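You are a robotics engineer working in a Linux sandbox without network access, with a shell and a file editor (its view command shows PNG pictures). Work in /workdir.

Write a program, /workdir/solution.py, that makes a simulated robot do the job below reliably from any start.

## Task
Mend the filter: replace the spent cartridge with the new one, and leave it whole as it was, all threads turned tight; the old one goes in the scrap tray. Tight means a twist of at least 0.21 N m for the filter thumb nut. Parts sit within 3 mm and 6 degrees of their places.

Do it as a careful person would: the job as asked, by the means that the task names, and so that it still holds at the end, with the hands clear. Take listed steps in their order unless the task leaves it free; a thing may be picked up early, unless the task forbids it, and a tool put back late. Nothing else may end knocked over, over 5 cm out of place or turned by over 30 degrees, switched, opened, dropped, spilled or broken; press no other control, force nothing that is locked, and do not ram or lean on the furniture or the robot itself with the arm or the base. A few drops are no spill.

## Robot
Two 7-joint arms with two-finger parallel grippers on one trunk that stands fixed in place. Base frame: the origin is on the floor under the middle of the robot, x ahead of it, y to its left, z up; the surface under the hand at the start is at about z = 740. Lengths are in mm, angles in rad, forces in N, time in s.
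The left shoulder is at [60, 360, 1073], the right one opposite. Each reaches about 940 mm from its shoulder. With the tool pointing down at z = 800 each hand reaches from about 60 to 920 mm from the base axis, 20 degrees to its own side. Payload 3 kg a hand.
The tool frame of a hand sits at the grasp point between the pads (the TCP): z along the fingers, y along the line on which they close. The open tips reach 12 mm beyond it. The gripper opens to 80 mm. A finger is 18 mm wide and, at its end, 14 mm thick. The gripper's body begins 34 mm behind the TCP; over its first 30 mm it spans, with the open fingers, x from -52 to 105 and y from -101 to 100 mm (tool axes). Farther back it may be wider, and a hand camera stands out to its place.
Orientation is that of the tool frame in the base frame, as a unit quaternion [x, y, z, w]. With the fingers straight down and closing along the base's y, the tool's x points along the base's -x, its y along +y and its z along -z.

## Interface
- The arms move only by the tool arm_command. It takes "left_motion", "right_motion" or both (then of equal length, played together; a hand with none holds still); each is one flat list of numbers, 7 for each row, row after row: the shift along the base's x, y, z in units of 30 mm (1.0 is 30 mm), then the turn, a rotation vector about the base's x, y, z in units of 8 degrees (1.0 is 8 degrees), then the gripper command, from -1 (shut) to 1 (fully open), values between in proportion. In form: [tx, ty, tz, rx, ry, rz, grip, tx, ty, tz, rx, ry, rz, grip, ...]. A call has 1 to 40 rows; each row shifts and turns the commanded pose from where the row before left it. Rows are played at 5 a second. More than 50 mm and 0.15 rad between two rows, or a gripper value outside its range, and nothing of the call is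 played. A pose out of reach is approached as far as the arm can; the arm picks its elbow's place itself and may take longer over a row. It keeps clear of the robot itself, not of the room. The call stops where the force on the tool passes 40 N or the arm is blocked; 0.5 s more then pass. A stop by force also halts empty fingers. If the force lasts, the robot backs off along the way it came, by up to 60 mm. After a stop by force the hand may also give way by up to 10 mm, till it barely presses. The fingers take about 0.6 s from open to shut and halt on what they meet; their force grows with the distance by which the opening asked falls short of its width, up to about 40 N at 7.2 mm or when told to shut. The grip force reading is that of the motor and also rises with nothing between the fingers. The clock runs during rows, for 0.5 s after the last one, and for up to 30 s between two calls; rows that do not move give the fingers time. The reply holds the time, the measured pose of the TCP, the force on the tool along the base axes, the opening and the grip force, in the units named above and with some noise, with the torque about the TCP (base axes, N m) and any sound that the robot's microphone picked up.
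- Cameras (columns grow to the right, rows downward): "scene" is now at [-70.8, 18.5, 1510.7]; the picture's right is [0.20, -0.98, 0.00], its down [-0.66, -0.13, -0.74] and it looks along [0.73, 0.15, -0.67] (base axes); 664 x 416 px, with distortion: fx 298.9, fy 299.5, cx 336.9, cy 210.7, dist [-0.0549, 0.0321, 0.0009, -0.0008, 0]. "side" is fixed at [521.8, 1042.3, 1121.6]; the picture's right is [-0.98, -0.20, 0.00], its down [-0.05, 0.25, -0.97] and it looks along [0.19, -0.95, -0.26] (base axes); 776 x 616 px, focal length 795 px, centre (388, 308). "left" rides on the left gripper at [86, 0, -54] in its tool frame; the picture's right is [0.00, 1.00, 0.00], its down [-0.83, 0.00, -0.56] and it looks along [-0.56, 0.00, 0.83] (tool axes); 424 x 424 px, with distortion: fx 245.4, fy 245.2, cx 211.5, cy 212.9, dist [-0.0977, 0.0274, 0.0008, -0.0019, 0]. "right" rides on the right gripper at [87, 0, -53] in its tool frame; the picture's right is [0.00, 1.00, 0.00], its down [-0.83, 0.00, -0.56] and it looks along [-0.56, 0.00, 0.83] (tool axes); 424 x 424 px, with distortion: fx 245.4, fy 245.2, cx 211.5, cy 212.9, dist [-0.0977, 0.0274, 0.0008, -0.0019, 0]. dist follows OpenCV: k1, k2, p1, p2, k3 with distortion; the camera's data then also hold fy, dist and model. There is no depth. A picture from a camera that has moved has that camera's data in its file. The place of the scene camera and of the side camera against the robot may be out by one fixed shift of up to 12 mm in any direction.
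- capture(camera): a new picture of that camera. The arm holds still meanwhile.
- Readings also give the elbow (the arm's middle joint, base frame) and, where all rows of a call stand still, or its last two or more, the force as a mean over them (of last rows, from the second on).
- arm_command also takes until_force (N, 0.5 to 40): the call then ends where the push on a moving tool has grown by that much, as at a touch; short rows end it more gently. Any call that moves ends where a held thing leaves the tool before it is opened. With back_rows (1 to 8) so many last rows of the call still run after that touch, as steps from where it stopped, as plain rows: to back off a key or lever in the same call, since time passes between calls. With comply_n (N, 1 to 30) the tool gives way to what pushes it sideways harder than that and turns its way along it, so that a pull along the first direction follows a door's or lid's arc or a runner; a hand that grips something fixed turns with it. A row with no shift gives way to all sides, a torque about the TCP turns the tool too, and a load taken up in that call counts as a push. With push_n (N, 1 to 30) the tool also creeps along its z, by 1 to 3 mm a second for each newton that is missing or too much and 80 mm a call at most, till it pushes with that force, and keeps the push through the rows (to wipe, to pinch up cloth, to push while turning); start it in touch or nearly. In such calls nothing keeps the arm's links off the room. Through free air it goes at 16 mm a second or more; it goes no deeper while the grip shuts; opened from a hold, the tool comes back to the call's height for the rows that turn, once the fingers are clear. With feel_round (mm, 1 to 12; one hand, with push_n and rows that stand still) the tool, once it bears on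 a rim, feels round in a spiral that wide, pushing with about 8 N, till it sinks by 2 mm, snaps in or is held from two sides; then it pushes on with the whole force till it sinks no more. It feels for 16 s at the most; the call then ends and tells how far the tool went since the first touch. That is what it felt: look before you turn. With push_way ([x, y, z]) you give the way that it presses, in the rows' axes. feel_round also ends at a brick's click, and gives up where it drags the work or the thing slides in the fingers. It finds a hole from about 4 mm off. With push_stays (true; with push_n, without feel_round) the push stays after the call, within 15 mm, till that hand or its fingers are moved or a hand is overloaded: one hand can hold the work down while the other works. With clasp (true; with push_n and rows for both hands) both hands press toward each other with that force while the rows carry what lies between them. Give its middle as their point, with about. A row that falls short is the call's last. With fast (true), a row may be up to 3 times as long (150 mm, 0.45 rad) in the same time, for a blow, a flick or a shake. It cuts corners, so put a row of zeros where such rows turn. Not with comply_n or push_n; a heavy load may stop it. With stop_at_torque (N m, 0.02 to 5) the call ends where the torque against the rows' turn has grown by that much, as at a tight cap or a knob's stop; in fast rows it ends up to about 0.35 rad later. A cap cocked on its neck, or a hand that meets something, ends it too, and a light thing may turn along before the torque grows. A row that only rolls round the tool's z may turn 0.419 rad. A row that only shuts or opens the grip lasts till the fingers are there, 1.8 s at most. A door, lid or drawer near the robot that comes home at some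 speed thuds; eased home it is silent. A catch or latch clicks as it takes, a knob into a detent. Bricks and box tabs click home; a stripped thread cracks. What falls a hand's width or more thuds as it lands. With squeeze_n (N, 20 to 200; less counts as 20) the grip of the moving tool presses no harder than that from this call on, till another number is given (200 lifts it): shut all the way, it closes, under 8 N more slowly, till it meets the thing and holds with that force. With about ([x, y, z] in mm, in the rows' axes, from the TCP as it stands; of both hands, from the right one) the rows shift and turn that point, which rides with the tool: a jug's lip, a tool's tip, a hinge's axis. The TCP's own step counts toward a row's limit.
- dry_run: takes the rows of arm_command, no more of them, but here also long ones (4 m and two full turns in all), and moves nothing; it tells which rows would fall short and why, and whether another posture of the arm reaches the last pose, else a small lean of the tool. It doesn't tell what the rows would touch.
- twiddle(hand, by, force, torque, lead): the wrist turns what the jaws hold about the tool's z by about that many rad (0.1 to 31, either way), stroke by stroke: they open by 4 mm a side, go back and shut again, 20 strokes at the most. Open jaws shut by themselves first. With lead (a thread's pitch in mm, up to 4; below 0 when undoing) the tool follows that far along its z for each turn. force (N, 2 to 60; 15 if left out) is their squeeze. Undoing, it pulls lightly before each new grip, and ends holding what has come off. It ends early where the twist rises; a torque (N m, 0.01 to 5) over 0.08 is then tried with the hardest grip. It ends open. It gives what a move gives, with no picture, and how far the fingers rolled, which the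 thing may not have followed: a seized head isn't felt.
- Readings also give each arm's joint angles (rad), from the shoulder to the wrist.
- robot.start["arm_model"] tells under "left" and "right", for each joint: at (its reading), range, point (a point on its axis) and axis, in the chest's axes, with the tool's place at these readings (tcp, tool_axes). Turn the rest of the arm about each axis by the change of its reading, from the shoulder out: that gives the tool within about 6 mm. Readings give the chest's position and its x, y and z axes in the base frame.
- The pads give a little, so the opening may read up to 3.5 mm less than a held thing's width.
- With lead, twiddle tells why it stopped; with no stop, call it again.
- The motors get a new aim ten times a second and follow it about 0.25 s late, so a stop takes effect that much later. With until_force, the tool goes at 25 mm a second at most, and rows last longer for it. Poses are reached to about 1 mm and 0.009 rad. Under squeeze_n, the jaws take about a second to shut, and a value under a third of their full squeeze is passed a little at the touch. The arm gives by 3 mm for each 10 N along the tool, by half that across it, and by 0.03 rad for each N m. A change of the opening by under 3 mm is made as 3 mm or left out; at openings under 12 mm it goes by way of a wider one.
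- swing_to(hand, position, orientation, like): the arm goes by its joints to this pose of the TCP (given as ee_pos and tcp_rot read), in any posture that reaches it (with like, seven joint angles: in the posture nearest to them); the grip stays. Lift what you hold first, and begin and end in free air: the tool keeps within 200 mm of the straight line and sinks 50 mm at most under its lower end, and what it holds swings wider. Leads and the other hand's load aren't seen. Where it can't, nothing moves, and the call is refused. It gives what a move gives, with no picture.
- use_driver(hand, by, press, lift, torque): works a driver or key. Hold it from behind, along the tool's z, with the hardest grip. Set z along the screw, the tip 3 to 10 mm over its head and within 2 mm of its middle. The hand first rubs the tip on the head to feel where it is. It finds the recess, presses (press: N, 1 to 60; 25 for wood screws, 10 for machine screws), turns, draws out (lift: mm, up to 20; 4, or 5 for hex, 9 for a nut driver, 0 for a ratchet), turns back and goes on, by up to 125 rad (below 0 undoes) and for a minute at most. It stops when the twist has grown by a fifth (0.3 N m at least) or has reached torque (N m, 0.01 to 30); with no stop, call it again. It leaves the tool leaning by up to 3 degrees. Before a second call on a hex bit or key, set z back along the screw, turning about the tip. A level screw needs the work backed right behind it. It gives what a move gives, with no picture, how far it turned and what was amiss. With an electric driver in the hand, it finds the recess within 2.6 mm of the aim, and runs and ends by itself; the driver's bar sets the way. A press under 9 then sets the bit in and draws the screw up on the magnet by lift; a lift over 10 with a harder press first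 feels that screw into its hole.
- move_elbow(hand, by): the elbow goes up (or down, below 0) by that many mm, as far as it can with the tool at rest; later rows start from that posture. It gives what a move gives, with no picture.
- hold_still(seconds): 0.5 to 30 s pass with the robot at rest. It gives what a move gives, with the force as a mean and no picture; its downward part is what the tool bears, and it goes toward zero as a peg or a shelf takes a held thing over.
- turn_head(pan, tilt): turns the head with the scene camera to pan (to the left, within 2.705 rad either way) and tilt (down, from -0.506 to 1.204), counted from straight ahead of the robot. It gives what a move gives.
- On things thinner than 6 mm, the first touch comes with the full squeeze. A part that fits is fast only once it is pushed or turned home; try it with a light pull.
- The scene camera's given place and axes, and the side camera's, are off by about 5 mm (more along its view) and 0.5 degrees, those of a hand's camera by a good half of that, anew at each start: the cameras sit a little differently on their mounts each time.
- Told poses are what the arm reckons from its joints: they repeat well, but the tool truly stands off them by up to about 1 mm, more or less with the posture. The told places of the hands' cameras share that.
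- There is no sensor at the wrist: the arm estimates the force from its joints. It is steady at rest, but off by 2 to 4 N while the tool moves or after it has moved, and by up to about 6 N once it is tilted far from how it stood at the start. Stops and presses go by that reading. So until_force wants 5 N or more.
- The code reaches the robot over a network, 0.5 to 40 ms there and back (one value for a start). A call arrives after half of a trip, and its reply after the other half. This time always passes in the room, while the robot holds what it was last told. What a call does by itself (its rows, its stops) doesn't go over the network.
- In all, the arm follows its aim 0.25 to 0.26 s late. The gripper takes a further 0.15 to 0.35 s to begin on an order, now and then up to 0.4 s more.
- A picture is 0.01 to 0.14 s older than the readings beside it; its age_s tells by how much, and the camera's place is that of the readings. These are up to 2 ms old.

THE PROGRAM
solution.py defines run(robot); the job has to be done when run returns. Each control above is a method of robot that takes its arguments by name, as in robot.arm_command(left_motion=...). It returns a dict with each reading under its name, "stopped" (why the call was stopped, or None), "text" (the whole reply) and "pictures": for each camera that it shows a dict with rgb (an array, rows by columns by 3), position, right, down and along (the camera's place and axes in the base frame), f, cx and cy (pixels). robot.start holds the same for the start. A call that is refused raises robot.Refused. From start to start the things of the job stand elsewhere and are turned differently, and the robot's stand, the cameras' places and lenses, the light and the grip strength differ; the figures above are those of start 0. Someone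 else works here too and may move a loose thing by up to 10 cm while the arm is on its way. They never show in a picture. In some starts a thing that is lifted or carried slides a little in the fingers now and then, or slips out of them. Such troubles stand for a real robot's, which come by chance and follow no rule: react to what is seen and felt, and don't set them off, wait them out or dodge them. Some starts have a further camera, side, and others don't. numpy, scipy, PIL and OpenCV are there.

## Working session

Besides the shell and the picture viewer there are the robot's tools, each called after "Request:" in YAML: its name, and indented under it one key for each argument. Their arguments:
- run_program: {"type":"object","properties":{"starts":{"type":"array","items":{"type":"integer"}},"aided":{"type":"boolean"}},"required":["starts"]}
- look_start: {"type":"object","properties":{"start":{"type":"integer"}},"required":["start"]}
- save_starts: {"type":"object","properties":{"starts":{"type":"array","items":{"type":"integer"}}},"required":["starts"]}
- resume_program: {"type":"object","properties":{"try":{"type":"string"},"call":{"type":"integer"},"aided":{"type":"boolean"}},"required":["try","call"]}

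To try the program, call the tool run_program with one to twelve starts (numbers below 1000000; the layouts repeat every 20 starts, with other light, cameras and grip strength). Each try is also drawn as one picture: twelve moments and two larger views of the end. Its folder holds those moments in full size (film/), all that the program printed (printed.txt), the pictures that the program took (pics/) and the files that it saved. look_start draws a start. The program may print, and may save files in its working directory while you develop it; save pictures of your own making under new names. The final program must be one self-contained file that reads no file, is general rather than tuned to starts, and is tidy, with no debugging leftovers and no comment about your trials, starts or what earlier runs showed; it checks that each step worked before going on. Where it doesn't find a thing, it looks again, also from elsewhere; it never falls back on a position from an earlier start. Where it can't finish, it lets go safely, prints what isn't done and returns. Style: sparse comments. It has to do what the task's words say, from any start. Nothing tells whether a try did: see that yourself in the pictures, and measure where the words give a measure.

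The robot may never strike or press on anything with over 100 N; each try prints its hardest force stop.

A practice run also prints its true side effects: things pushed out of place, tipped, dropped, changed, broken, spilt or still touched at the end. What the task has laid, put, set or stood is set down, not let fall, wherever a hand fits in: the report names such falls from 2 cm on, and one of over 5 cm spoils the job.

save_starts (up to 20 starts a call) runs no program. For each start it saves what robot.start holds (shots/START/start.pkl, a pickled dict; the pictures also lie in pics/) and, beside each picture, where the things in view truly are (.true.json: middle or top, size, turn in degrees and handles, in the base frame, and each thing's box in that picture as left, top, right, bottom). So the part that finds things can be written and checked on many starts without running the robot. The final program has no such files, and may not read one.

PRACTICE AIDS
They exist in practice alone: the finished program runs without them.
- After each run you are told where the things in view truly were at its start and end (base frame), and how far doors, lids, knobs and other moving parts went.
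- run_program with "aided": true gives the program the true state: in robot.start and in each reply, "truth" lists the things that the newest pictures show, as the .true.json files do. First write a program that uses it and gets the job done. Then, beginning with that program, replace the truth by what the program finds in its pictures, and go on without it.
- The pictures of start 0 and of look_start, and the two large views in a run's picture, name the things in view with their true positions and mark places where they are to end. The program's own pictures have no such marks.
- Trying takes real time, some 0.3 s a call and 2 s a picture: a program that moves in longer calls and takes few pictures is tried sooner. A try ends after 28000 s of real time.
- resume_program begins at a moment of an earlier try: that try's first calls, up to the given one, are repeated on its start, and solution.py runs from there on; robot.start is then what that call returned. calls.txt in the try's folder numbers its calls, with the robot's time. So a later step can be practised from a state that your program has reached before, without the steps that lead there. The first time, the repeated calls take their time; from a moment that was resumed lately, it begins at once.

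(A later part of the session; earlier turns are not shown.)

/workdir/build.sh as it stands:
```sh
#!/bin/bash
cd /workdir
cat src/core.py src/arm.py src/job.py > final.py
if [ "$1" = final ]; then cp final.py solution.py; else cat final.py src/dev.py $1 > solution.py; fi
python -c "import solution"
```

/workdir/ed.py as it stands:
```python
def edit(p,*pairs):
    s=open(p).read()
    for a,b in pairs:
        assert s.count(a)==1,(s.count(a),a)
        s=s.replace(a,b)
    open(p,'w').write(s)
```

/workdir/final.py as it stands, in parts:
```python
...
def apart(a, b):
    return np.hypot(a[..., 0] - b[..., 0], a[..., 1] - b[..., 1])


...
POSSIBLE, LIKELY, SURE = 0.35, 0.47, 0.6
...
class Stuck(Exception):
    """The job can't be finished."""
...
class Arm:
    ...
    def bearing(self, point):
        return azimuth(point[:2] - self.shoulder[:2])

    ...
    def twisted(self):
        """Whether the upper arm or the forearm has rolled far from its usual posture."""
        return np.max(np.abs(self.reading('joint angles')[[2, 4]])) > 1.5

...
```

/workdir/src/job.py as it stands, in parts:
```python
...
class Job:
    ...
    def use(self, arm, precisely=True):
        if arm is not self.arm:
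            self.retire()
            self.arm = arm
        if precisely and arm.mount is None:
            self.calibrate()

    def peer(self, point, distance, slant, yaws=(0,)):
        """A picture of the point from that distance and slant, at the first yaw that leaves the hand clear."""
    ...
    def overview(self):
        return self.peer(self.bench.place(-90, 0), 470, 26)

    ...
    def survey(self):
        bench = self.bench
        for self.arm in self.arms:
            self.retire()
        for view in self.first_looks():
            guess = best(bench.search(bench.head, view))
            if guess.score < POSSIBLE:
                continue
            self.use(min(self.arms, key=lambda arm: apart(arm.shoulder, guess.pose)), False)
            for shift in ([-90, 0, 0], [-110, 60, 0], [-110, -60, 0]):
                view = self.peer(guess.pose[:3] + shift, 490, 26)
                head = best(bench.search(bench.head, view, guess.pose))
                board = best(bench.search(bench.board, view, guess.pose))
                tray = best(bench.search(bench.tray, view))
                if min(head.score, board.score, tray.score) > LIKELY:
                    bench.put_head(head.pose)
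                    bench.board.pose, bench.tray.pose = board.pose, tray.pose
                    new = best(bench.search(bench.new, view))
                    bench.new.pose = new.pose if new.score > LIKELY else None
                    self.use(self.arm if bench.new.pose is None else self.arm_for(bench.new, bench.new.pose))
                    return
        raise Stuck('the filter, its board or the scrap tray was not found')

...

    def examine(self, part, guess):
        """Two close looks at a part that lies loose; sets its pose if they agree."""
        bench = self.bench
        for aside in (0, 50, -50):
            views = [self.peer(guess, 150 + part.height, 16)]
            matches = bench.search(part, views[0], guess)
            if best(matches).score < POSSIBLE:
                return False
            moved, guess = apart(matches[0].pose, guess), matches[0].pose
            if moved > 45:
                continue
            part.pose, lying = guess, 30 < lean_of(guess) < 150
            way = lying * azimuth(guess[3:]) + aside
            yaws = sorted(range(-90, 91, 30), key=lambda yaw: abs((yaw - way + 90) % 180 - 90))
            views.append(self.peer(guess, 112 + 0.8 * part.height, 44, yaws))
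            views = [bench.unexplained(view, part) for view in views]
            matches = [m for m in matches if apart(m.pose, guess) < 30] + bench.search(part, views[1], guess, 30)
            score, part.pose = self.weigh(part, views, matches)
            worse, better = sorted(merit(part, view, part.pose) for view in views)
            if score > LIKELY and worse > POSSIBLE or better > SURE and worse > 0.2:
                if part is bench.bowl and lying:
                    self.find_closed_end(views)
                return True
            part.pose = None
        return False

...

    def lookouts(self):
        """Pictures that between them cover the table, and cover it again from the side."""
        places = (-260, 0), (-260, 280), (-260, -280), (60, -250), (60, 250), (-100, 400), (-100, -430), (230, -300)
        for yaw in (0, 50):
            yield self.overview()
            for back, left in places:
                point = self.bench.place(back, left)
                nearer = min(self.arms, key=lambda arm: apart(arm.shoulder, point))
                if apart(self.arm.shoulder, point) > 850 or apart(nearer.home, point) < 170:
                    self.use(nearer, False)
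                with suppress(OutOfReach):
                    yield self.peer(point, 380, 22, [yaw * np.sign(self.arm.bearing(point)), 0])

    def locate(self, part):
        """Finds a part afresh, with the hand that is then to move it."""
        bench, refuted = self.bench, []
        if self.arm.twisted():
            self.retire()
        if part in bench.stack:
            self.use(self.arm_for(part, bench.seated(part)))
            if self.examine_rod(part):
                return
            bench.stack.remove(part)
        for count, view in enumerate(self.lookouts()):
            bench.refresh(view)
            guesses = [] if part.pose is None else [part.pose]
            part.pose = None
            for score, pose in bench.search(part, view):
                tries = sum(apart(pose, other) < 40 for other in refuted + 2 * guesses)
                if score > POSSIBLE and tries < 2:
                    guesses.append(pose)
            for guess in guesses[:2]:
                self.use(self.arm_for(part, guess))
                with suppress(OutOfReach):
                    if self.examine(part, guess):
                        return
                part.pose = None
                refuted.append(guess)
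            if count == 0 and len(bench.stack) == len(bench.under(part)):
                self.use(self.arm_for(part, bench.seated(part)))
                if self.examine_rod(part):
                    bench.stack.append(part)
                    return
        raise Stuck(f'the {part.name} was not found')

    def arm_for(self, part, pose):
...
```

View /workdir/v/m.png

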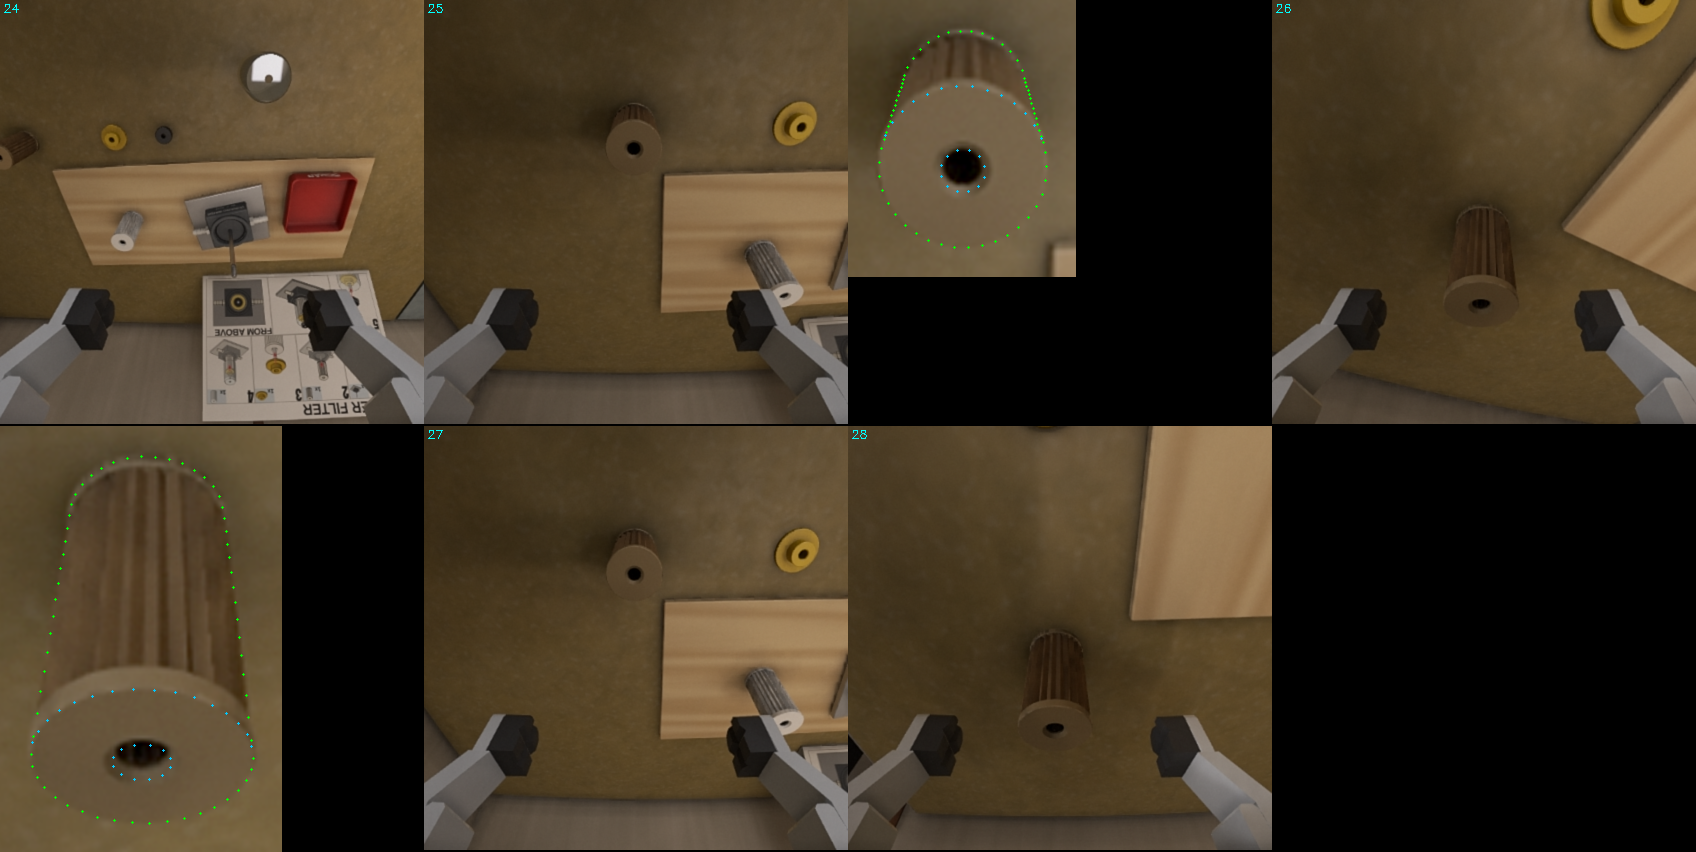

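```bash
cd /workdir && cat drops1.py; cat > e6.py <<'E'
from ed import edit
edit('src/job.py',
("def examine(self, part, guess):","def examine(self, part, guess, bar=LIKELY):"),
("if score > LIKELY and worse > POSSIBLE or better > SURE and worse > 0.2:","if score > bar and worse > bar - 0.12 or better > bar + 0.13 and worse > 0.2:"),
("""    def lookouts(self):
        \"\"\"Pictures that between them cover the table, and cover it again from the side.\"\"\"
        places = (-260, 0), (-260, 280), (-260, -280), (60, -250), (60, 250), (-100, 400), (-100, -430), (230, -300)
        for yaw in (0, 50):
            yield self.overview()
            for back, left in places:
                point = self.bench.place(back, left)
                nearer = min(self.arms, key=lambda arm: apart(arm.shoulder, point))
                if apart(self.arm.shoulder, point) > 850 or apart(nearer.home, point) < 170:
                    self.use(nearer, False)
                with suppress(OutOfReach):
                    yield self.peer(point, 380, 22, [yaw * np.sign(self.arm.bearing(point)), 0])
""","""    def lookouts(self, yaw):
        \"\"\"Pictures that between them cover the table.\"\"\"
        yield self.overview()
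        for place in (-260, 0), (-260, 280), (-260, -280), (60, -250), (60, 250), (-100, 400), (-100, -430), (230, -300):
            point = self.bench.place(*place)
            nearer = min(self.arms, key=lambda arm: apart(arm.shoulder, point))
            if apart(self.arm.shoulder, point) > 850 or apart(nearer.home, point) < 170:
                self.use(nearer, False)
            with suppress(OutOfReach):
                yield self.peer(point, 380, 22, [yaw * np.sign(self.arm.bearing(point)), 0])
"""),
("""        bench, refuted = self.bench, []
        if self.arm.twisted():""","""        bench = self.bench
        if self.arm.twisted():"""),
("""            bench.stack.remove(part)
        for count, view in enumerate(self.lookouts()):
""","""            bench.stack.remove(part)
        if not (self.comb(part, 0, LIKELY) or self.comb(part, 50, 0.4)):
            raise Stuck(f'the {part.name} was not found')

    def comb(self, part, yaw, bar):
        \"\"\"Searches the table and the rod for a part; True once a close look matches it better than the bar.\"\"\"
        bench, refuted = self.bench, []
        for count, view in enumerate(self.lookouts(yaw)):
"""),
("""                    if self.examine(part, guess):
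                        return
""","""                    if self.examine(part, guess, bar):
                        return True
"""),
("""                    bench.stack.append(part)
                    return
        raise Stuck(f'the {part.name} was not found')
""","""                    bench.stack.append(part)
                    return True
        return False
"""))
E
python e6.py; ./build.sh; awk 'length>120' final.py
```

```text
_DROPS.update({('thumb nut',1):(30,90),('pressure plate',1):(50,110),('bowl',1):(130,200),('spent cartridge',1):(130,190)})
        for place in (-260, 0), (-260, 280), (-260, -280), (60, -250), (60, 250), (-100, 400), (-100, -430), (230, -300):
```

```bash
cd /workdir && cat build.sh && wc -l src/*.py && cat src/job.py
```

```text
#!/bin/bash
cd /workdir
cat src/core.py src/arm.py src/job.py > final.py
if [ "$1" = final ]; then cp final.py solution.py; else cat final.py src/dev.py $1 > solution.py; fi
python -c "import solution"
  260 src/arm.py
  583 src/core.py
   93 src/dev.py
  795 src/job.py
 1731 total


# ---------------------------------------------------------------- the job

TIGHT = 0.25  # N m, a margin over the 0.21 that is asked for
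ALL_ROUND = np.arange(-180, 180, 15.0)
TILTS = (0, 45, -45, 20, -20, 35, -35, -50, 10, -10, 55)
Grasp = namedtuple('Grasp', 'cost at angles width opening axis')


def release_tilt(part, tilt):
    """The tool's tilt for letting go of a part that is upright at `tilt`, and how far the part then leans."""
    stances, slack = (((0, 35), (90, 22), (180, 35)), 11) if part.tall else (((0, 22), (180, 22)), 70)
    for lean, highest in stances:
        wanted = tilt - lean * np.sign(tilt)
        chosen = np.clip(wanted, -50, highest)
        if abs(wanted - chosen) <= slack:
            return chosen, lean + abs(wanted - chosen)
    return 0, np.inf


class Job:
    def __init__(self, robot):
        self.robot = robot
        self.bench = Bench()
        self.arms = [Arm(robot, 'left'), Arm(robot, 'right')]
        self.doubted = self.gauged = np.zeros(6)

    # ------------------------------------------------------------ getting about

    def travel(self, goal, angles, retries=2):
        """Takes the tool to the goal, or as near over it as is clear. A load goes low and slowly."""
        arm = self.arm
        n = int(max(apart(goal, arm.at) / 20, np.max(np.abs(angles - arm.angles)) / 7)) + 2
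        points, turns = np.linspace(arm.at, goal, n), np.linspace(arm.angles, angles, n)
        need = np.array([p[2] + self.bench.rise(arm.points(p, a), 13, 19) for p, a in zip(points, turns)])
        if need.max() > 1200:
            raise OutOfReach('there is no clear way')
        need[1:], need[:-1] = np.maximum(need[1:], need[:-1]), np.maximum(need[:-1], need[1:])
        need = np.maximum(need, min(arm.at[2], goal[2]) if arm.part else points[:, 2])
        need[[0, -1]] = np.maximum(need[[0, -1]], points[[0, -1], 2])
        steps = np.arange(n)
        points[:, 2] = np.max(need - 25 * abs(steps[:, None] - steps), 1)
        if points[0, 2] > arm.at[2] + 1:
            arm.lift(points[0, 2] - arm.at[2], 15 if arm.part else 25)
        try:
            arm.cruise(list(zip(points, turns))[1:], retries > 0)
        except OutOfReach:
            if not retries:
                raise
            self.untwist()
            self.travel(goal, angles, retries - 1)

    def untwist(self):
        """Rises into free air and brings the arm back to its usual posture there."""
        arm = self.arm
        with suppress(OutOfReach):
            arm.lift(max(self.bench.rise(arm.points(arm.at, arm.angles), 150, 70), 0), 25)
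            arm.swing(arm.at, arm.angles)

    def retire(self):
        """Takes the empty hand out of the way, and the arm back to its usual posture."""
        with suppress(OutOfReach):
            self.travel(self.arm.home, np.zeros(2))
            if not self.arm.twisted():
                return
        self.arm.swing(self.arm.home, (0, 0))

    def use(self, arm, precisely=True):
        if arm is not self.arm:
            self.retire()
            self.arm = arm
        if precisely and arm.mount is None:
            self.calibrate()

    def peer(self, point, distance, slant, yaws=(0,)):
        """A picture of the point from that distance and slant, at the first yaw that leaves the hand clear."""
        arm, options = self.arm, []
        arm.opening = 80.0
        ways = [(yaw, 0) for yaw in yaws if yaw in arm.windings(point, yaw)]
        for yaw, tilt in ways + [(arm.bearing(point), tilt) for tilt in (10, 20, 30, 40, 50)]:
            off = np.radians(max(slant - tilt, min(slant, 28)))
            sight = Arm.CAMERA + distance * np.array([-np.sin(off), 0, np.cos(off)])
            at = point[:3] - orientation(yaw, tilt).apply(sight)
            rise = max(self.bench.rise(arm.points(at, (yaw, tilt)), 13, 19), 0)
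            if arm.spans(at + rise * UP, (yaw, tilt), 8):
                options.append((rise + len(options) + 3 * tilt, at, np.array([yaw, tilt], float)))
        if not options:
            raise OutOfReach(f'the {arm.side} hand can\'t get a look')
        self.travel(*min(options, key=lambda option: option[0])[1:])
        return arm.look()

    def overview(self):
        return self.peer(self.bench.place(-90, 0), 470, 26)

    def scene(self):
        return View(self.robot.capture(camera='scene')['pictures']['scene'])

    # ------------------------------------------------------------ finding things

    def first_looks(self):
        yield self.scene()
        for self.arm in self.arms:
            yield self.peer(np.array([600.0, 120.0 * self.arm.sign, TABLE]), 500, 30)
            self.retire()
        for pan in (0.0, 0.5, -0.5):
            self.robot.turn_head(pan=pan, tilt=0.8)
            yield self.scene()

    def survey(self):
        bench = self.bench
        for self.arm in self.arms:
            self.retire()
        for view in self.first_looks():
            guess = best(bench.search(bench.head, view))
            if guess.score < POSSIBLE:
                continue
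            self.use(min(self.arms, key=lambda arm: apart(arm.shoulder, guess.pose)), False)
            for shift in ([-90, 0, 0], [-110, 60, 0], [-110, -60, 0]):
                view = self.peer(guess.pose[:3] + shift, 490, 26)
                head = best(bench.search(bench.head, view, guess.pose))
                board = best(bench.search(bench.board, view, guess.pose))
                tray = best(bench.search(bench.tray, view))
                if min(head.score, board.score, tray.score) > LIKELY:
                    bench.put_head(head.pose)
                    bench.board.pose, bench.tray.pose = board.pose, tray.pose
                    new = best(bench.search(bench.new, view))
                    bench.new.pose = new.pose if new.score > LIKELY else None
                    self.use(self.arm if bench.new.pose is None else self.arm_for(bench.new, bench.new.pose))
                    return
        raise Stuck('the filter, its board or the scrap tray was not found')

    def calibrate(self):
        """Finds how the hand's camera sits on its mount, from pictures of the filter from several sides."""
        arm, bench = self.arm, self.bench
        for _ in range(3):
            views = []
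            for yaw, distance in ((0, 200), (65, 200), (65, 135), (0, 135), (-75, 135), (-75, 200)):
                slant = np.degrees(np.arcsin(Arm.CAMERA[0] / distance))
                yaw += 0.3 * arm.bearing(bench.head.pose)
                views.append(self.peer(np.r_[bench.head.pose[:2], 890], distance, slant, [yaw]))
                if len(views) == 1:
                    bench.track(bench.head, views[0], 2)
            tops = [part for part in bench.stack if part is not bench.bowl][-1:]
            head, slack = (self.gauged, 0.7) if apart(self.gauged, bench.head.pose) < 12 else (bench.head.pose, 5)

            def model(x):
                for view in views:
                    view.remount(x[:6])
                edges = outline(bench.head.shape, views, x[6:12])
                for part in tops:
                    edges += outline(part.shape, views, np.r_[x[6:8], part.pose[2] + x[12], UP])
                return edges
            spread = [3, 3, 3, 0.01, 0.01, 0.01, slack, slack, 0, 0.1, 0.1, 0, 0.3]
            x = settle(model, np.r_[np.zeros(6), head, 0], spread, (12, 10, 8, 6, 4, 3, 2.5, 2.5))
            model(x)
            if min(agreement(bench.head.shape, view, x[6:12])[0] for view in views) > POSSIBLE:
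                arm.mount, self.gauged = x[:6], np.r_[x[6:9], unit(x[9:12])]
                bench.put_head(self.gauged.copy())
                return
            bench.refresh(self.overview())
        raise Stuck('the filter can\'t be seen well enough')

    def examine(self, part, guess, bar=LIKELY):
        """Two close looks at a part that lies loose; sets its pose if they agree."""
        bench = self.bench
        for aside in (0, 50, -50):
            views = [self.peer(guess, 150 + part.height, 16)]
            matches = bench.search(part, views[0], guess)
            if best(matches).score < POSSIBLE:
                return False
            moved, guess = apart(matches[0].pose, guess), matches[0].pose
            if moved > 45:
                continue
            part.pose, lying = guess, 30 < lean_of(guess) < 150
            way = lying * azimuth(guess[3:]) + aside
            yaws = sorted(range(-90, 91, 30), key=lambda yaw: abs((yaw - way + 90) % 180 - 90))
            views.append(self.peer(guess, 112 + 0.8 * part.height, 44, yaws))
            views = [bench.unexplained(view, part) for view in views]
            matches = [m for m in matches if apart(m.pose, guess) < 30] + bench.search(part, views[1], guess, 30)
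            score, part.pose = self.weigh(part, views, matches)
            worse, better = sorted(merit(part, view, part.pose) for view in views)
            if score > bar and worse > bar - 0.12 or better > bar + 0.13 and worse > 0.2:
                if part is bench.bowl and lying:
                    self.find_closed_end(views)
                return True
            part.pose = None
        return False

    def find_closed_end(self, views):
        """Points the lying bowl's axis at its closed end, which is the bluer one."""
        pose = self.bench.bowl.pose
        top, foot = (rings(pose, [(r, z) for r in (9, 12, 16, 19)]) for z in (46, -46))
        if sum(view.blue(top) - view.blue(foot) for view in views) < 0:
            pose[3:] *= -1

    def weigh(self, part, views, matches):
        """Of several readings of a part, the one that all views bear out best; it may lean on something."""
        resting = []
        for _, pose in matches:
            score, fitted = refine(part, views, pose, np.add(part.spread(pose), [0, 0, 0.7, 0, 0, 0]))
            fitted[2] = pose[2]
            resting.append(Match(score + part.handicap(fitted), fitted))
        resting.sort(key=lambda m: -m.score)
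        plain, odd = resting[0], []
        for _, pose in resting[:5]:
            score, pose = refine(part, views, pose, [10, 10, 10, .4, .4, .4], (12, 10, 8, 6, 4, 3, 2.5))
            differs = abs(lean_of(pose) - lean_of(plain.pose)) > 7 or abs(pose[2] - plain.pose[2]) > 5
            if differs and self.bench.propped(part, pose):
                odd.append(Match(score + part.handicap(pose) - 0.07, pose))
        return best([plain, *odd])

    def veiled(self, view):
        """Whether the plate's yellow is dulled, as it is behind the bowl."""
        head = self.bench.head.pose
        near = azimuth(view.eye - head[:3])
        disc = np.r_[head[:2], self.bench.plate.seat - 3] + 17 * heading(near + np.arange(-80, 81, 10))
        base = np.r_[head[:2], BASE] + 55 * heading(near + np.arange(-60, 61, 10))
        return view.blue(base) - view.blue(disc) < 0.8

    def height_on_rod(self, part, views):
        """The best match of a part that is threaded on the rod; its seat is favoured."""
        rises = np.arange(0, ROD_TOP + part.height / 2 - part.seat + 1)
        poses = self.bench.seated(part) + rises[:, None] * np.eye(6)[2]
        scores = np.mean([agreement(part.shape, view, poses) for view in views], 0)
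        k = np.argmax(scores + 0.03 * (rises == 0))
        return Match(scores[k], poses[k])

    def examine_rod(self, part):
        """Looks at the filter from three sides; sets the part's pose if it is on the rod."""
        bench, views = self.bench, []
        for yaw, distance, slant in ((-55, 210, 30), (55, 190, 34), (0, 145, 38)):
            views.append(self.peer(np.r_[bench.head.pose[:2], 890], distance, slant, [yaw]))
            if len(views) == 1 and not bench.track(bench.head, views[0], 2):
                bench.refresh(self.overview())
                raise Setback('the filter is not where it was')
            part.pose = self.height_on_rod(part, views).pose
        head = refine(bench.head, views, bench.head.pose, bench.head.spread(bench.head.pose))
        if head.score < POSSIBLE:
            raise Setback('the filter is not where it was')
        bench.put_head(head.pose)
        if part is bench.bowl:
            part.pose = self.seat_bowl() if sum(self.veiled(view) for view in views) > 1 else None
        else:
            match = self.height_on_rod(part, views)
            part.pose = match.pose if match.score > POSSIBLE else None
        return part.pose is not None

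    def seat_bowl(self):
        """Feels for the top of the clear bowl. If it hangs on the rod's tip, centres it and lets it down."""
        arm, bench, bowl = self.arm, self.bench, self.bench.bowl
        seated = bowl.pose = bench.seated(bowl)
        top, axis = seated[2] + bowl.height / 2, seated[:3] * [1, 1, 0]
        for across in (0, 90, 0, 90, 0):
            angles = np.array([arm.bearing(seated) - across * arm.sign, 0])
            spot = axis - 18 * heading(angles[0]) + (top + 12 - 8) * UP
            self.travel(spot + 105 * UP, angles)
            arm.jaws(6)
            excess = arm.lower(spot, 5) - 8
            arm.lift(30)
            arm.jaws(80)
            if excess < 3:
                return seated if excess > -4 else None
            grip = axis + (seated[2] + bowl.grips[0]) * UP
            arm.follow([(np.r_[axis[:2], arm.at[2]], angles)])
            arm.lower(grip + excess * UP, 5)
            arm.jaws(0, 20)
            arm.lower(grip, 1.5)
            arm.jaws(80)
            arm.lift(50)
        raise Setback('the bowl hangs askew on the rod')

    def lookouts(self, yaw):
        """Pictures that between them cover the table."""
        yield self.overview()
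        for place in (-260, 0), (-260, 280), (-260, -280), (60, -250), (60, 250), (-100, 400), (-100, -430), (230, -300):
            point = self.bench.place(*place)
            nearer = min(self.arms, key=lambda arm: apart(arm.shoulder, point))
            if apart(self.arm.shoulder, point) > 850 or apart(nearer.home, point) < 170:
                self.use(nearer, False)
            with suppress(OutOfReach):
                yield self.peer(point, 380, 22, [yaw * np.sign(self.arm.bearing(point)), 0])

    def locate(self, part):
        """Finds a part afresh, with the hand that is then to move it."""
        bench = self.bench
        if self.arm.twisted():
            self.retire()
        if part in bench.stack:
            self.use(self.arm_for(part, bench.seated(part)))
            if self.examine_rod(part):
                return
            bench.stack.remove(part)
        if not (self.comb(part, 0, LIKELY) or self.comb(part, 50, 0.4)):
            raise Stuck(f'the {part.name} was not found')

    def comb(self, part, yaw, bar):
< truncated lines 310-478 >
...ose_grasp(other):
                self.take(other)
                self.set_aside()
                break
        else:
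            if bench.stack and part not in bench.stack and self.choose_grasp(part, *bench.stack):
                top = bench.stack[-1]
                self.persist(self.throw_out if top is bench.spent else self.take_off, top)
        raise Setback(f'there was no room to take the {part.name}')

    def grip_nut(self):
        arm, bench = self.arm, self.bench
        at = np.r_[bench.head.pose[:2], bench.nut.pose[2] + bench.nut.grips[0]]
        arm.opening = 48.0
        self.travel(at, np.array([arm.bearing(at) - 30 * arm.sign, 0]))
        if arm.lower(at, 5) > 3:
            raise Setback('the hand met something at the thumb nut')

    def unscrew(self):
        arm, nut = self.arm, self.bench.nut
        self.grip_nut()
        for force in (30, 30, 30, 40, 50, 60):
            stopped = arm.twiddle(by=-31.0, force=force, lead=-1.25)
            if stopped:
                break
        if 'come off' not in (stopped or '') or abs(arm.jaws(0) - nut.width) > 4:
            raise Setback('the thumb nut did not come off')
        nut.pose = np.r_[arm.at - nut.grips[0] * UP, UP]
        self.lifted(nut)

    # ------------------------------------------------------------ putting down

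    def upright_tilt(self):
        return np.degrees(np.arctan2(-self.arm.hold[3], -self.arm.hold[5]))

    def placing(self, spots, level, handy=False):
        """A pose of the tool that puts the held part down on one of the spots, if need be handy for the next grasp."""
        arm, part = self.arm, self.arm.part
        tilt, lean = release_tilt(part, self.upright_tilt())
        lying = 80 < lean < 100
        for spot in spots:
            def cost(yaw):
                axis = orientation(yaw, tilt).apply(arm.hold[3:])
                return abs(azimuth(axis)) if lying else arm.awkward(spot, yaw, tilt)
            for yaw in sorted(arm.windings(spot, *ALL_ROUND), key=cost)[:12]:
                angles = np.array([yaw, tilt])
                pose = turned(orientation(*angles), arm.hold)
                at = np.r_[spot[:2], level + part.rest(lean_of(pose))] - pose[:3]
                pose[:3] += at
                if handy and not any(self.clear_grasps(self.arm_for(part, pose), part, pose, (), 55 + 105 * lying)):
                    continue
                if (self.bench.rise(arm.points(at, angles, part.width + 20, False), 6, 0) < 0.5
                        and arm.reaches([(at + 60 * UP, angles), (at, angles)])):
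                    return at, angles
        return None, None

    def set_down(self, at, angles):
        arm, part = self.arm, self.arm.part
        self.travel(at, angles)
        if not 0 < arm.lower(at - (8 + arm.slid) * UP, 1.5) < 36 + arm.slid:
            raise Setback(f'the {part.name} did not come to stand')
        self.let_go()

    def let_go(self):
        arm, part = self.arm, self.arm.part
        part.pose = turned(arm.turn, arm.hold, arm.at)
        arm.jaws(min(arm.reading('gripper_width') + 26, 80))
        arm.lift(max(self.bench.rise(arm.points(arm.at, arm.angles), 20, 15), 15), 10)

    def free_spots(self, part, tilt=0, next_tilt=0):
        """Bare places before the board, the handiest for letting go and for taking again at these tilts first."""
        bench = self.bench
        spots = np.array([bench.place(*spot) for spot in product((-180, -210, -240, -270), range(-330, 331, 15))])
        room = [(bench.head.pose, 200), (bench.tray.pose, 170)]
        room += [(p.pose, 155 if p.tall or part.tall else 90) for p in bench.loose()]
        if part.tall:
            visits = [(self.arm, bench.tray.pose)]
            if bench.new in bench.loose():
                visits.append((self.arm_for(bench.new, bench.new.pose), bench.new.pose))
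            room += [(arm.wrist(at, (0.6 * arm.bearing(at), 45)), 155) for arm, at in visits]
        elif bench.bowl in bench.stack:
            room.append((self.free_spots(bench.bowl)[0], 155))
        cost = apart(spots, bench.head.pose) + sum(6 * np.maximum(wanted - apart(spots, at), 0) for at, wanted in room)
        cost += sum(4 * np.maximum(abs(apart(spots, arm.shoulder) - 560) - 180, 0) for arm in self.arms)
        cost += [1200 * (not self.arm.suits(spot + 60 * UP, tilt))
                 + 500 * (not any(arm.suits(spot + 60 * UP, next_tilt) for arm in self.arms)) for spot in spots]
        return spots[np.argsort(cost)][:40:4]

    def set_aside(self):
        """Puts the held part on a free spot, or else where the hand is."""
        arm, part = self.arm, self.arm.part
        tilt, lean = release_tilt(part, self.upright_tilt())
        spots = self.free_spots(part, tilt, -45 if 80 < lean < 100 else part.tilt)
        for attempt in range(3):
            at, angles = self.placing(spots, TABLE, handy=part.tall and attempt == 0)
            if at is not None:
                return self.set_down(at, angles)
            if attempt == 1:
                self.untwist()
        arm.lower(np.r_[arm.at[:2], TABLE], 2.5)
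        self.let_go()
        raise Setback(f'there was no free place for the {part.name}')

    def scrap(self):
        arm, bench = self.arm, self.bench
        for _ in range(3):
            aim = bench.tray.pose[:3].copy()
            at, angles = self.placing([aim, aim + 15 * unit(arm.at - aim)], TRAY_FLOOR)
            if at is None:
                break
            self.travel(at + 85 * UP, np.minimum(angles, (np.inf, 20)))
            bench.track(bench.tray, arm.look(), 8)
            if apart(bench.tray.pose, aim) < 1:
                return self.set_down(at, angles)
        self.set_aside()

    # ------------------------------------------------------------ building up

    def check_hold(self):
        """Measures how far the part has slid down in the fingers."""
        arm, part = self.arm, self.arm.part
        if arm.reading('gripper_width') < arm.gripped - 3 and self.foot() > ROD_TOP:
            raise Setback(f'the {part.name} is barely held')
        turn = Rot.from_quat(arm.reading('tcp_rot'))
        slides = np.arange(-2, part.height / 2 + 12 + turn.apply(arm.hold[:3])[2] + part.tilt / 9, 0.5)
        if len(slides) < 12:
            return
        poses = turned(turn, arm.hold, arm.reading('ee_pos')) - slides[:, None] * np.eye(6)[2]
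        scores = agreement(part.shape[:1], arm.look(close=True), poses)
        if scores.max() > max(POSSIBLE, scores[slides <= 2].max() + 0.06):
            arm.slid += slides[scores.argmax()]
            arm.hold[:3] -= slides[scores.argmax()] * turn.inv().apply(UP)

    def over_rod(self, angles, foot):
        """Where the TCP is when the held part's foot is on the rod's axis at that height."""
        pose = turned(orientation(*angles), self.arm.hold)
        return np.r_[self.bench.head.pose[:2], foot + self.arm.part.height / 2] - pose[:3]

    def fit(self):
        """Threads the held part onto the rod."""
        arm, bench, part = self.arm, self.bench, self.arm.part
        seat = part.seat - part.height / 2 + 8 * (part is bench.nut)
        for yaw in sorted(np.arange(-90, 91, 15.0), key=lambda y: arm.awkward(bench.head.pose, y, part.tilt)):
            angles = np.array([yaw, part.tilt], float)
            low, high = self.over_rod(angles, seat), self.over_rod(angles, ROD_TOP + 20)
            if (bench.rise(arm.points(low, angles, part.width + 20, False), 2, 0) < 3
                    and arm.reaches([(high, angles), (low, angles)])):
                break
        else:
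            self.set_aside()
            raise Setback(f'the {arm.side} hand can\'t bring the {part.name} to the rod')
        self.travel(high - 3.4 * part.tilt * heading(yaw), angles)
        self.check_hold()
        bench.track(bench.head, arm.look(), 4 if part.tilt else 1.5)
        self.travel(self.over_rod(angles, ROD_TOP + 20), angles)
        if part.tilt:
            self.check_hold()
        for shift in (0, -4, 4):
            arm.follow([(self.over_rod(angles, min(self.foot(), ROD_TOP + 8)) + shift * heading(yaw), angles)], 10)
            if self.thread(seat):
                break
            arm.lift(6)
        else:
            raise Setback(f'the {part.name} did not go onto the rod')
        if part is bench.nut and self.foot() < part.seat - part.height / 2 + 2:
            raise Setback('the thumb nut slid past the thread')
        bench.stack.append(part)
        self.let_go()

    def thread(self, seat):
        """Lowers the held part to its seat, feeling round where it catches; True if it got past the rod's tip."""
        arm = self.arm
        past = seat + 9 if arm.part is self.bench.bowl else ROD_TOP - 6
        for feels in range(4):
            if not arm.lower(arm.at - (self.foot() - seat + 12 + arm.slid) * UP, 2.5):
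                raise Setback(f'the {arm.part.name} did not come to rest on the filter')
            if self.foot() > seat + 3:
                self.check_hold()
            if self.foot() < seat + 4 or feels >= (3 if self.foot() < past else 1):
                return self.foot() < past
            arm.send([[0] * 6] * 3, push_n=10, feel_round=5, push_way=[0, 0, -1])
            arm.adopt(arm.reply)
            arm.lift(1)

    def foot(self):
        arm = self.arm
        return turned(arm.turn, arm.hold, arm.at)[2] - arm.part.height / 2

    def run_down(self):
        """Screws the nut on until it bears; True if it is then at its seat."""
        arm, nut = self.arm, self.bench.nut
        self.grip_nut()
        for _ in range(5):
            if arm.twiddle(by=31.0, force=30, lead=1.25, torque=0.33):
                break
        arm.jaws(50)
        if not self.examine_rod(nut):
            raise Setback('the thumb nut is not on the rod')
        return nut.pose[2] - nut.seat <= 2

    def twist(self):
        """Rolls the tool a little clockwise and returns the torque that it then feels."""
        self.arm.send([[0, 0, 0, 0, 0, -2.5 / 8]])
        return self.arm.reading('torque')[2]

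    def pull_tight(self):
        """A last firm stroke; True if the nut resists it with more than the twist that the task asks for."""
        arm = self.arm
        self.grip_nut()
        idle = np.mean([self.twist() for _ in range(8)][1:])
        arm.jaws(0, 200)
        felt = [self.twist() - idle for _ in range(6)]
        while len(felt) < 14 and np.mean(felt[-5:]) < TIGHT:
            felt.append(self.twist() - idle)
        arm.jaws(50)
        arm.adopt(arm.reply)
        return np.mean(felt[-5:]) >= TIGHT

    # ------------------------------------------------------------ the steps

    def recover(self, setback=None):
        """Gets the hand empty and clear."""
        arm = self.arm
        if isinstance(setback, (OutOfReach, Blocked)) and arm.aim:
            arm.balked = [*arm.balked[-2:], arm.aim]
        if arm.part:
            return self.set_aside()
        slip = isinstance(setback, Slip)
        arm.jaws(80 if slip else min(max(arm.opening, arm.reading('gripper_width') + 16), 80))
        with suppress(OutOfReach):
            arm.lift(max(min(990 - arm.at[2], 150), 0), 15)
        if isinstance(setback, OutOfReach):
            self.retire()
        if slip and apart(arm.at, self.bench.head.pose) < 50:
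            self.bench.stack.append(setback.part)

    def persist(self, step, *parts):
        """Repeats a step until it reports that it is done."""
        trouble = None
        for _ in range(12):
            try:
                if trouble:
                    self.recover(trouble)
                trouble = None
                if step(*parts):
                    return
            except Setback as setback:
                trouble = setback
                print('Setback:', setback)
        raise Stuck(trouble or 'it does not stay in place')

    def take_off(self, part):
        bench = self.bench
        self.locate(part)
        if part not in bench.stack and lean_of(part.pose) < 5 and apart(part.pose, bench.head.pose) > 150:
            return True
        self.take(part)
        upright = abs(self.upright_tilt() - part.tilt) < 3
        self.set_aside()
        return upright

    def throw_out(self, part):
        self.locate(part)
        if part not in self.bench.stack and self.bench.in_tray(part):
            return True
        self.take(part)
        self.scrap()

    def put_on(self, part):
        bench = self.bench
        self.locate(part)
        if part in bench.stack and part.pose[2] - part.seat < (12 if part is bench.nut else 6):
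            return True
        lean = lean_of(part.pose)
        ready = part not in bench.stack and (lean < 4 or part.two_ended and abs(lean - 90) < 4)
        missing = [p for p in bench.under(part) if p not in bench.stack]
        if missing and ready and apart(part.pose, bench.head.pose) > 150:
            self.persist(self.put_on, missing[0])
            return False
        if ready and part.tilt:
            bench.track(bench.head, self.peer(bench.seated(part), 260, 19), 1)
        self.take(part)
        if ready and not missing and abs(self.upright_tilt() - part.tilt) < 3:
            self.fit()
        else:
            self.set_aside()
        return False

    def screw_on(self, part):
        if not self.put_on(part):
            return False
        if self.run_down():
            return self.pull_tight()
        self.persist(self.take_off, part)
        self.persist(self.take_off, self.bench.bowl)
        return False

    def steps(self):
        b = self.bench
        return [('take off the thumb nut', self.take_off, b.nut), ('take off the bowl', self.take_off, b.bowl),
                ('take off the pressure plate', self.take_off, b.plate),
                ('put the spent cartridge in the scrap tray', self.throw_out, b.spent),
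                ('fit the new cartridge', self.put_on, b.new), ('fit the pressure plate', self.put_on, b.plate),
                ('fit the bowl', self.put_on, b.bowl), ('screw the thumb nut tight', self.screw_on, b.nut),
                ('see that the spent cartridge is still in the tray', self.throw_out, b.spent)]

    def finish(self):
        """Leaves the hand empty and out of the way."""
        for _ in range(2):
            try:
                if self.arm.part or self.arm.opening < 20:
                    self.recover()
                return self.retire()
            except (Setback, Stuck, self.robot.Refused) as error:
                print('While clearing the hand:', error)


def run(robot):
    job = Job(robot)
    todo = job.steps()
    try:
        job.survey()
        while todo:
            job.persist(*todo[0][1:])
            todo.pop(0)
        print('The filter has its new cartridge and is tight; the spent one is in the scrap tray.')
    except (Setback, Stuck, robot.Refused) as error:
        print(f'Stopped, because {error}. Not done:', '; '.join(name for name, _, _ in todo))
    job.finish()
```

```bash
cd /workdir && sed -n 305,482p src/job.py
```

```text
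            for score, pose in bench.search(part, view):
                tries = sum(apart(pose, other) < 40 for other in refuted + 2 * guesses)
                if score > POSSIBLE and tries < 2:
                    guesses.append(pose)
            for guess in guesses[:2]:
                self.use(self.arm_for(part, guess))
                with suppress(OutOfReach):
                    if self.examine(part, guess, bar):
                        return True
                part.pose = None
                refuted.append(guess)
            if count == 0 and len(bench.stack) == len(bench.under(part)):
                self.use(self.arm_for(part, bench.seated(part)))
                if self.examine_rod(part):
                    bench.stack.append(part)
                    return True
        return False

    def arm_for(self, part, pose):
        """The arm in use, unless the other one gets better to the part at that pose, or on to where it belongs."""
        bench = self.bench
        goal = bench.tray.pose if part is bench.spent else bench.seated(part)
        tilt = -45 if part.tall and 30 < lean_of(pose) < 150 else part.tilt
        if part is bench.spent and apart(pose, goal) < 60:
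            tilt = 0

        def fitness(arm):
            def gets_to(target, tilt):
                return arm.spans(target[:3] + 20 * UP, (arm.bearing(target), tilt), 5)
            return (gets_to(pose, max(0.6 * tilt, 0)), gets_to(goal, 0.6 * part.tilt),
                    arm.suits(pose[:3] + 23 * UP, tilt), arm is self.arm)
        return max(self.arms, key=fitness)

    # ------------------------------------------------------------ taking

    def grasps(self, arm, part, pose):
        """Ways to take a part at this pose; those are cheap from which it can well be stood up."""
        centre, axis, lean = pose[:3], pose[3:], lean_of(pose)
        level = not 12 < lean < 155
        ways = ALL_ROUND if level else azimuth(axis) + np.array([0, 180, 20, 200, -20, 160])
        for yaw, tilt in product(arm.windings(centre, *ways), TILTS):
            skew = 0 if level else abs(axis @ heading(yaw + 90))
            upright_at = (tilt + np.degrees(np.arctan2(axis @ heading(yaw), axis[2])) * (lean > 12) + 180) % 360 - 180
            last_tilt, last_lean = release_tilt(part, upright_at)
            cost = abs(tilt) / 4 + arm.awkward(centre, yaw, tilt) + 600 * skew
            if abs(upright_at - part.tilt) > 3:
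                cost += 60 + 3 * last_lean * (abs(upright_at) < 175) + abs(last_tilt - part.tilt * (last_lean < 45))
            if tilt > 0 or abs(yaw - arm.bearing(centre)) > 90:
                cost += 600 * arm.cramped(centre + 23 * UP, abs(tilt))
            width = 2 * part.radius
            heights = [np.interp(90 - abs(90 - abs(upright_at)), (0, 45), part.grips) - 20 * skew * part.tall]
            if lean > 155:
                heights[0] *= -1
            elif part.tall and last_lean > 45:
                heights = part.height * np.array([0.1, -0.1, 0.33, -0.33])
            elif part.tall or lean < 12 or abs(upright_at) < 25:
                width = part.width
            else:
                heights = [np.mean(part.profile[part.profile[:, 0] > part.radius - 1, 1])]
            for k, height in enumerate(heights if np.isfinite(cost) else []):
                yield Grasp(cost + 20 * k, centre + height * axis, np.array([yaw, tilt], float),
                            width, width + 30 * skew, axis)

    def clear_grasps(self, arm, part, pose, without=(), dearest=np.inf):
        """The grasps that have room, the cheapest first, with the fingers opened as far as there is room for."""
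        lean = lean_of(pose)
        poses = [pose, pose * [1, 1, 1, -1, -1, -1]] if part.two_ended and lean > 25 else [pose]
        for grasp in sorted((g for pose in poses for g in self.grasps(arm, part, pose)), key=lambda g: g.cost):
            if grasp.cost > dearest or not arm.spans(grasp.at, grasp.angles):
                continue
            for opening in np.minimum([grasp.opening + 26, grasp.opening + 12], 80):
                rise = self.bench.rise(arm.points(grasp.at, grasp.angles, opening, False), 4, 2, [part, *without])
                if rise < (8 if part.tall or 12 < lean < 155 else 2.5):
                    yield grasp._replace(at=grasp.at + max(rise, 0) * UP, opening=opening)
                    break

    def choose_grasp(self, part, *without):
        for grasp in self.clear_grasps(self.arm, part, part.pose, without):
            if self.arm.reaches([(grasp.at + 70 * UP, grasp.angles), (grasp.at, grasp.angles)]):
                return grasp
        return None

    def confirm(self, part):
        """Checks that a part is still there, unless a fresh search has already refuted that doubt."""
        thing = self.bench.head if part in self.bench.stack else part
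        if apart(thing.pose, self.doubted) < 3:
            return
        view = self.arm.look(close=thing is part)
        seen = refine(thing, [view], thing.pose, [5, 5, 0, 0, 0, 0])
        if view.share(thing) > 0.7 and (seen.score < 0.4 or apart(seen.pose, thing.pose) > 4):
            self.doubted = thing.pose.copy()
            raise Setback(f'the {thing.name} has moved')

    def take(self, part):
        arm, bench = self.arm, self.bench
        if part is bench.nut and part in bench.stack:
            return self.unscrew()
        grasp = self.choose_grasp(part)
        if grasp is None:
            return self.make_room(part)
        arm.opening = grasp.opening
        self.travel(grasp.at + max(part.height - 30, 45) * UP, grasp.angles)
        self.confirm(part)
        if arm.lower(grasp.at, 5) > 3:
            raise Blocked(f'the hand met something at the {part.name}')
        if part not in bench.stack:
            self.confirm(part)
        if abs(arm.jaws(0) - grasp.width + 1) > 4:
            raise Setback(f'the fingers missed the {part.name}')
        part.pose[3:] = grasp.axis
        self.lifted(part)
        if abs(self.upright_tilt()) > 174:
            self.turn_over()

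    def turn_over(self):
        """Passes the held part to the other hand, which takes it by its other end."""
        giver, part = self.arm, self.arm.part
        taker, = (arm for arm in self.arms if arm is not giver)

        def pose(arm, distance, bank=90):
            return (np.array([430.0, 50 + distance * arm.sign, 1000.0]),
                    np.array([90 * (arm is giver), 0, bank]) * -arm.sign)
        taker.opening = min(part.width + 26, 80)
        try:
            for self.arm in (giver, taker):
                at, angles = pose(self.arm, 220, 0)
                self.travel(at, angles[:2])
                with suppress(OutOfReach):
                    self.arm.swing(at, angles)
        finally:
            self.arm = giver
        try:
            giver.follow([pose(giver, 160), pose(giver, giver.hold[2])], 25)
            taker.follow([pose(taker, 160), pose(taker, part.grips[0] + 35)], 25)
            touched = taker.follow([pose(taker, part.grips[0])], 5, until_force=12)
            if touched or abs(taker.jaws(0, 20) - part.width) > 5:
                taker.jaws(80)
                raise Setback(f'the {part.name} could not be passed on')
            taker.grasp(part, turned(giver.turn, giver.hold, giver.at))
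            giver.jaws(80)
            taker.jaws(0)
        finally:
            self.arm, idle = (giver, taker) if giver.part else (taker, giver)
            for arm in (idle, self.arm):
                arm.unbank(pose(arm, 160), pose(arm, 220, 0))
            self.arm, busy = idle, self.arm
            self.use(busy, False)

    def lifted(self, part):
        self.arm.grasp(part, part.pose)
        part.pose = None
        if part in self.bench.stack:
            self.bench.stack.remove(part)

    def make_room(self, part):
        """Moves away what keeps the hand from this part: another loose one, or the top of the filter."""
        bench = self.bench
        near = [p for p in bench.loose() if p is not part and apart(p.pose, part.pose) < 320]
        blocking = [p for p in near if self.choose_grasp(part, p)]
        if not blocking and self.choose_grasp(part, *near):
            blocking = near
        for other in sorted(blocking, key=lambda p: apart(p.pose, part.pose)):
            if self.examine(other, other.pose) and self.choose_grasp(other):
                self.take(other)
                self.set_aside()
                break
        else:
            if bench.stack and part not in bench.stack and self.choose_grasp(part, *bench.stack):
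                top = bench.stack[-1]
                self.persist(self.throw_out if top is bench.spent else self.take_off, top)
        raise Setback(f'there was no room to take the {part.name}')

    def grip_nut(self):
        arm, bench = self.arm, self.bench
        at = np.r_[bench.head.pose[:2], bench.nut.pose[2] + bench.nut.grips[0]]
        arm.opening = 48.0
        self.travel(at, np.array([arm.bearing(at) - 30 * arm.sign, 0]))
        if arm.lower(at, 5) > 3:
```

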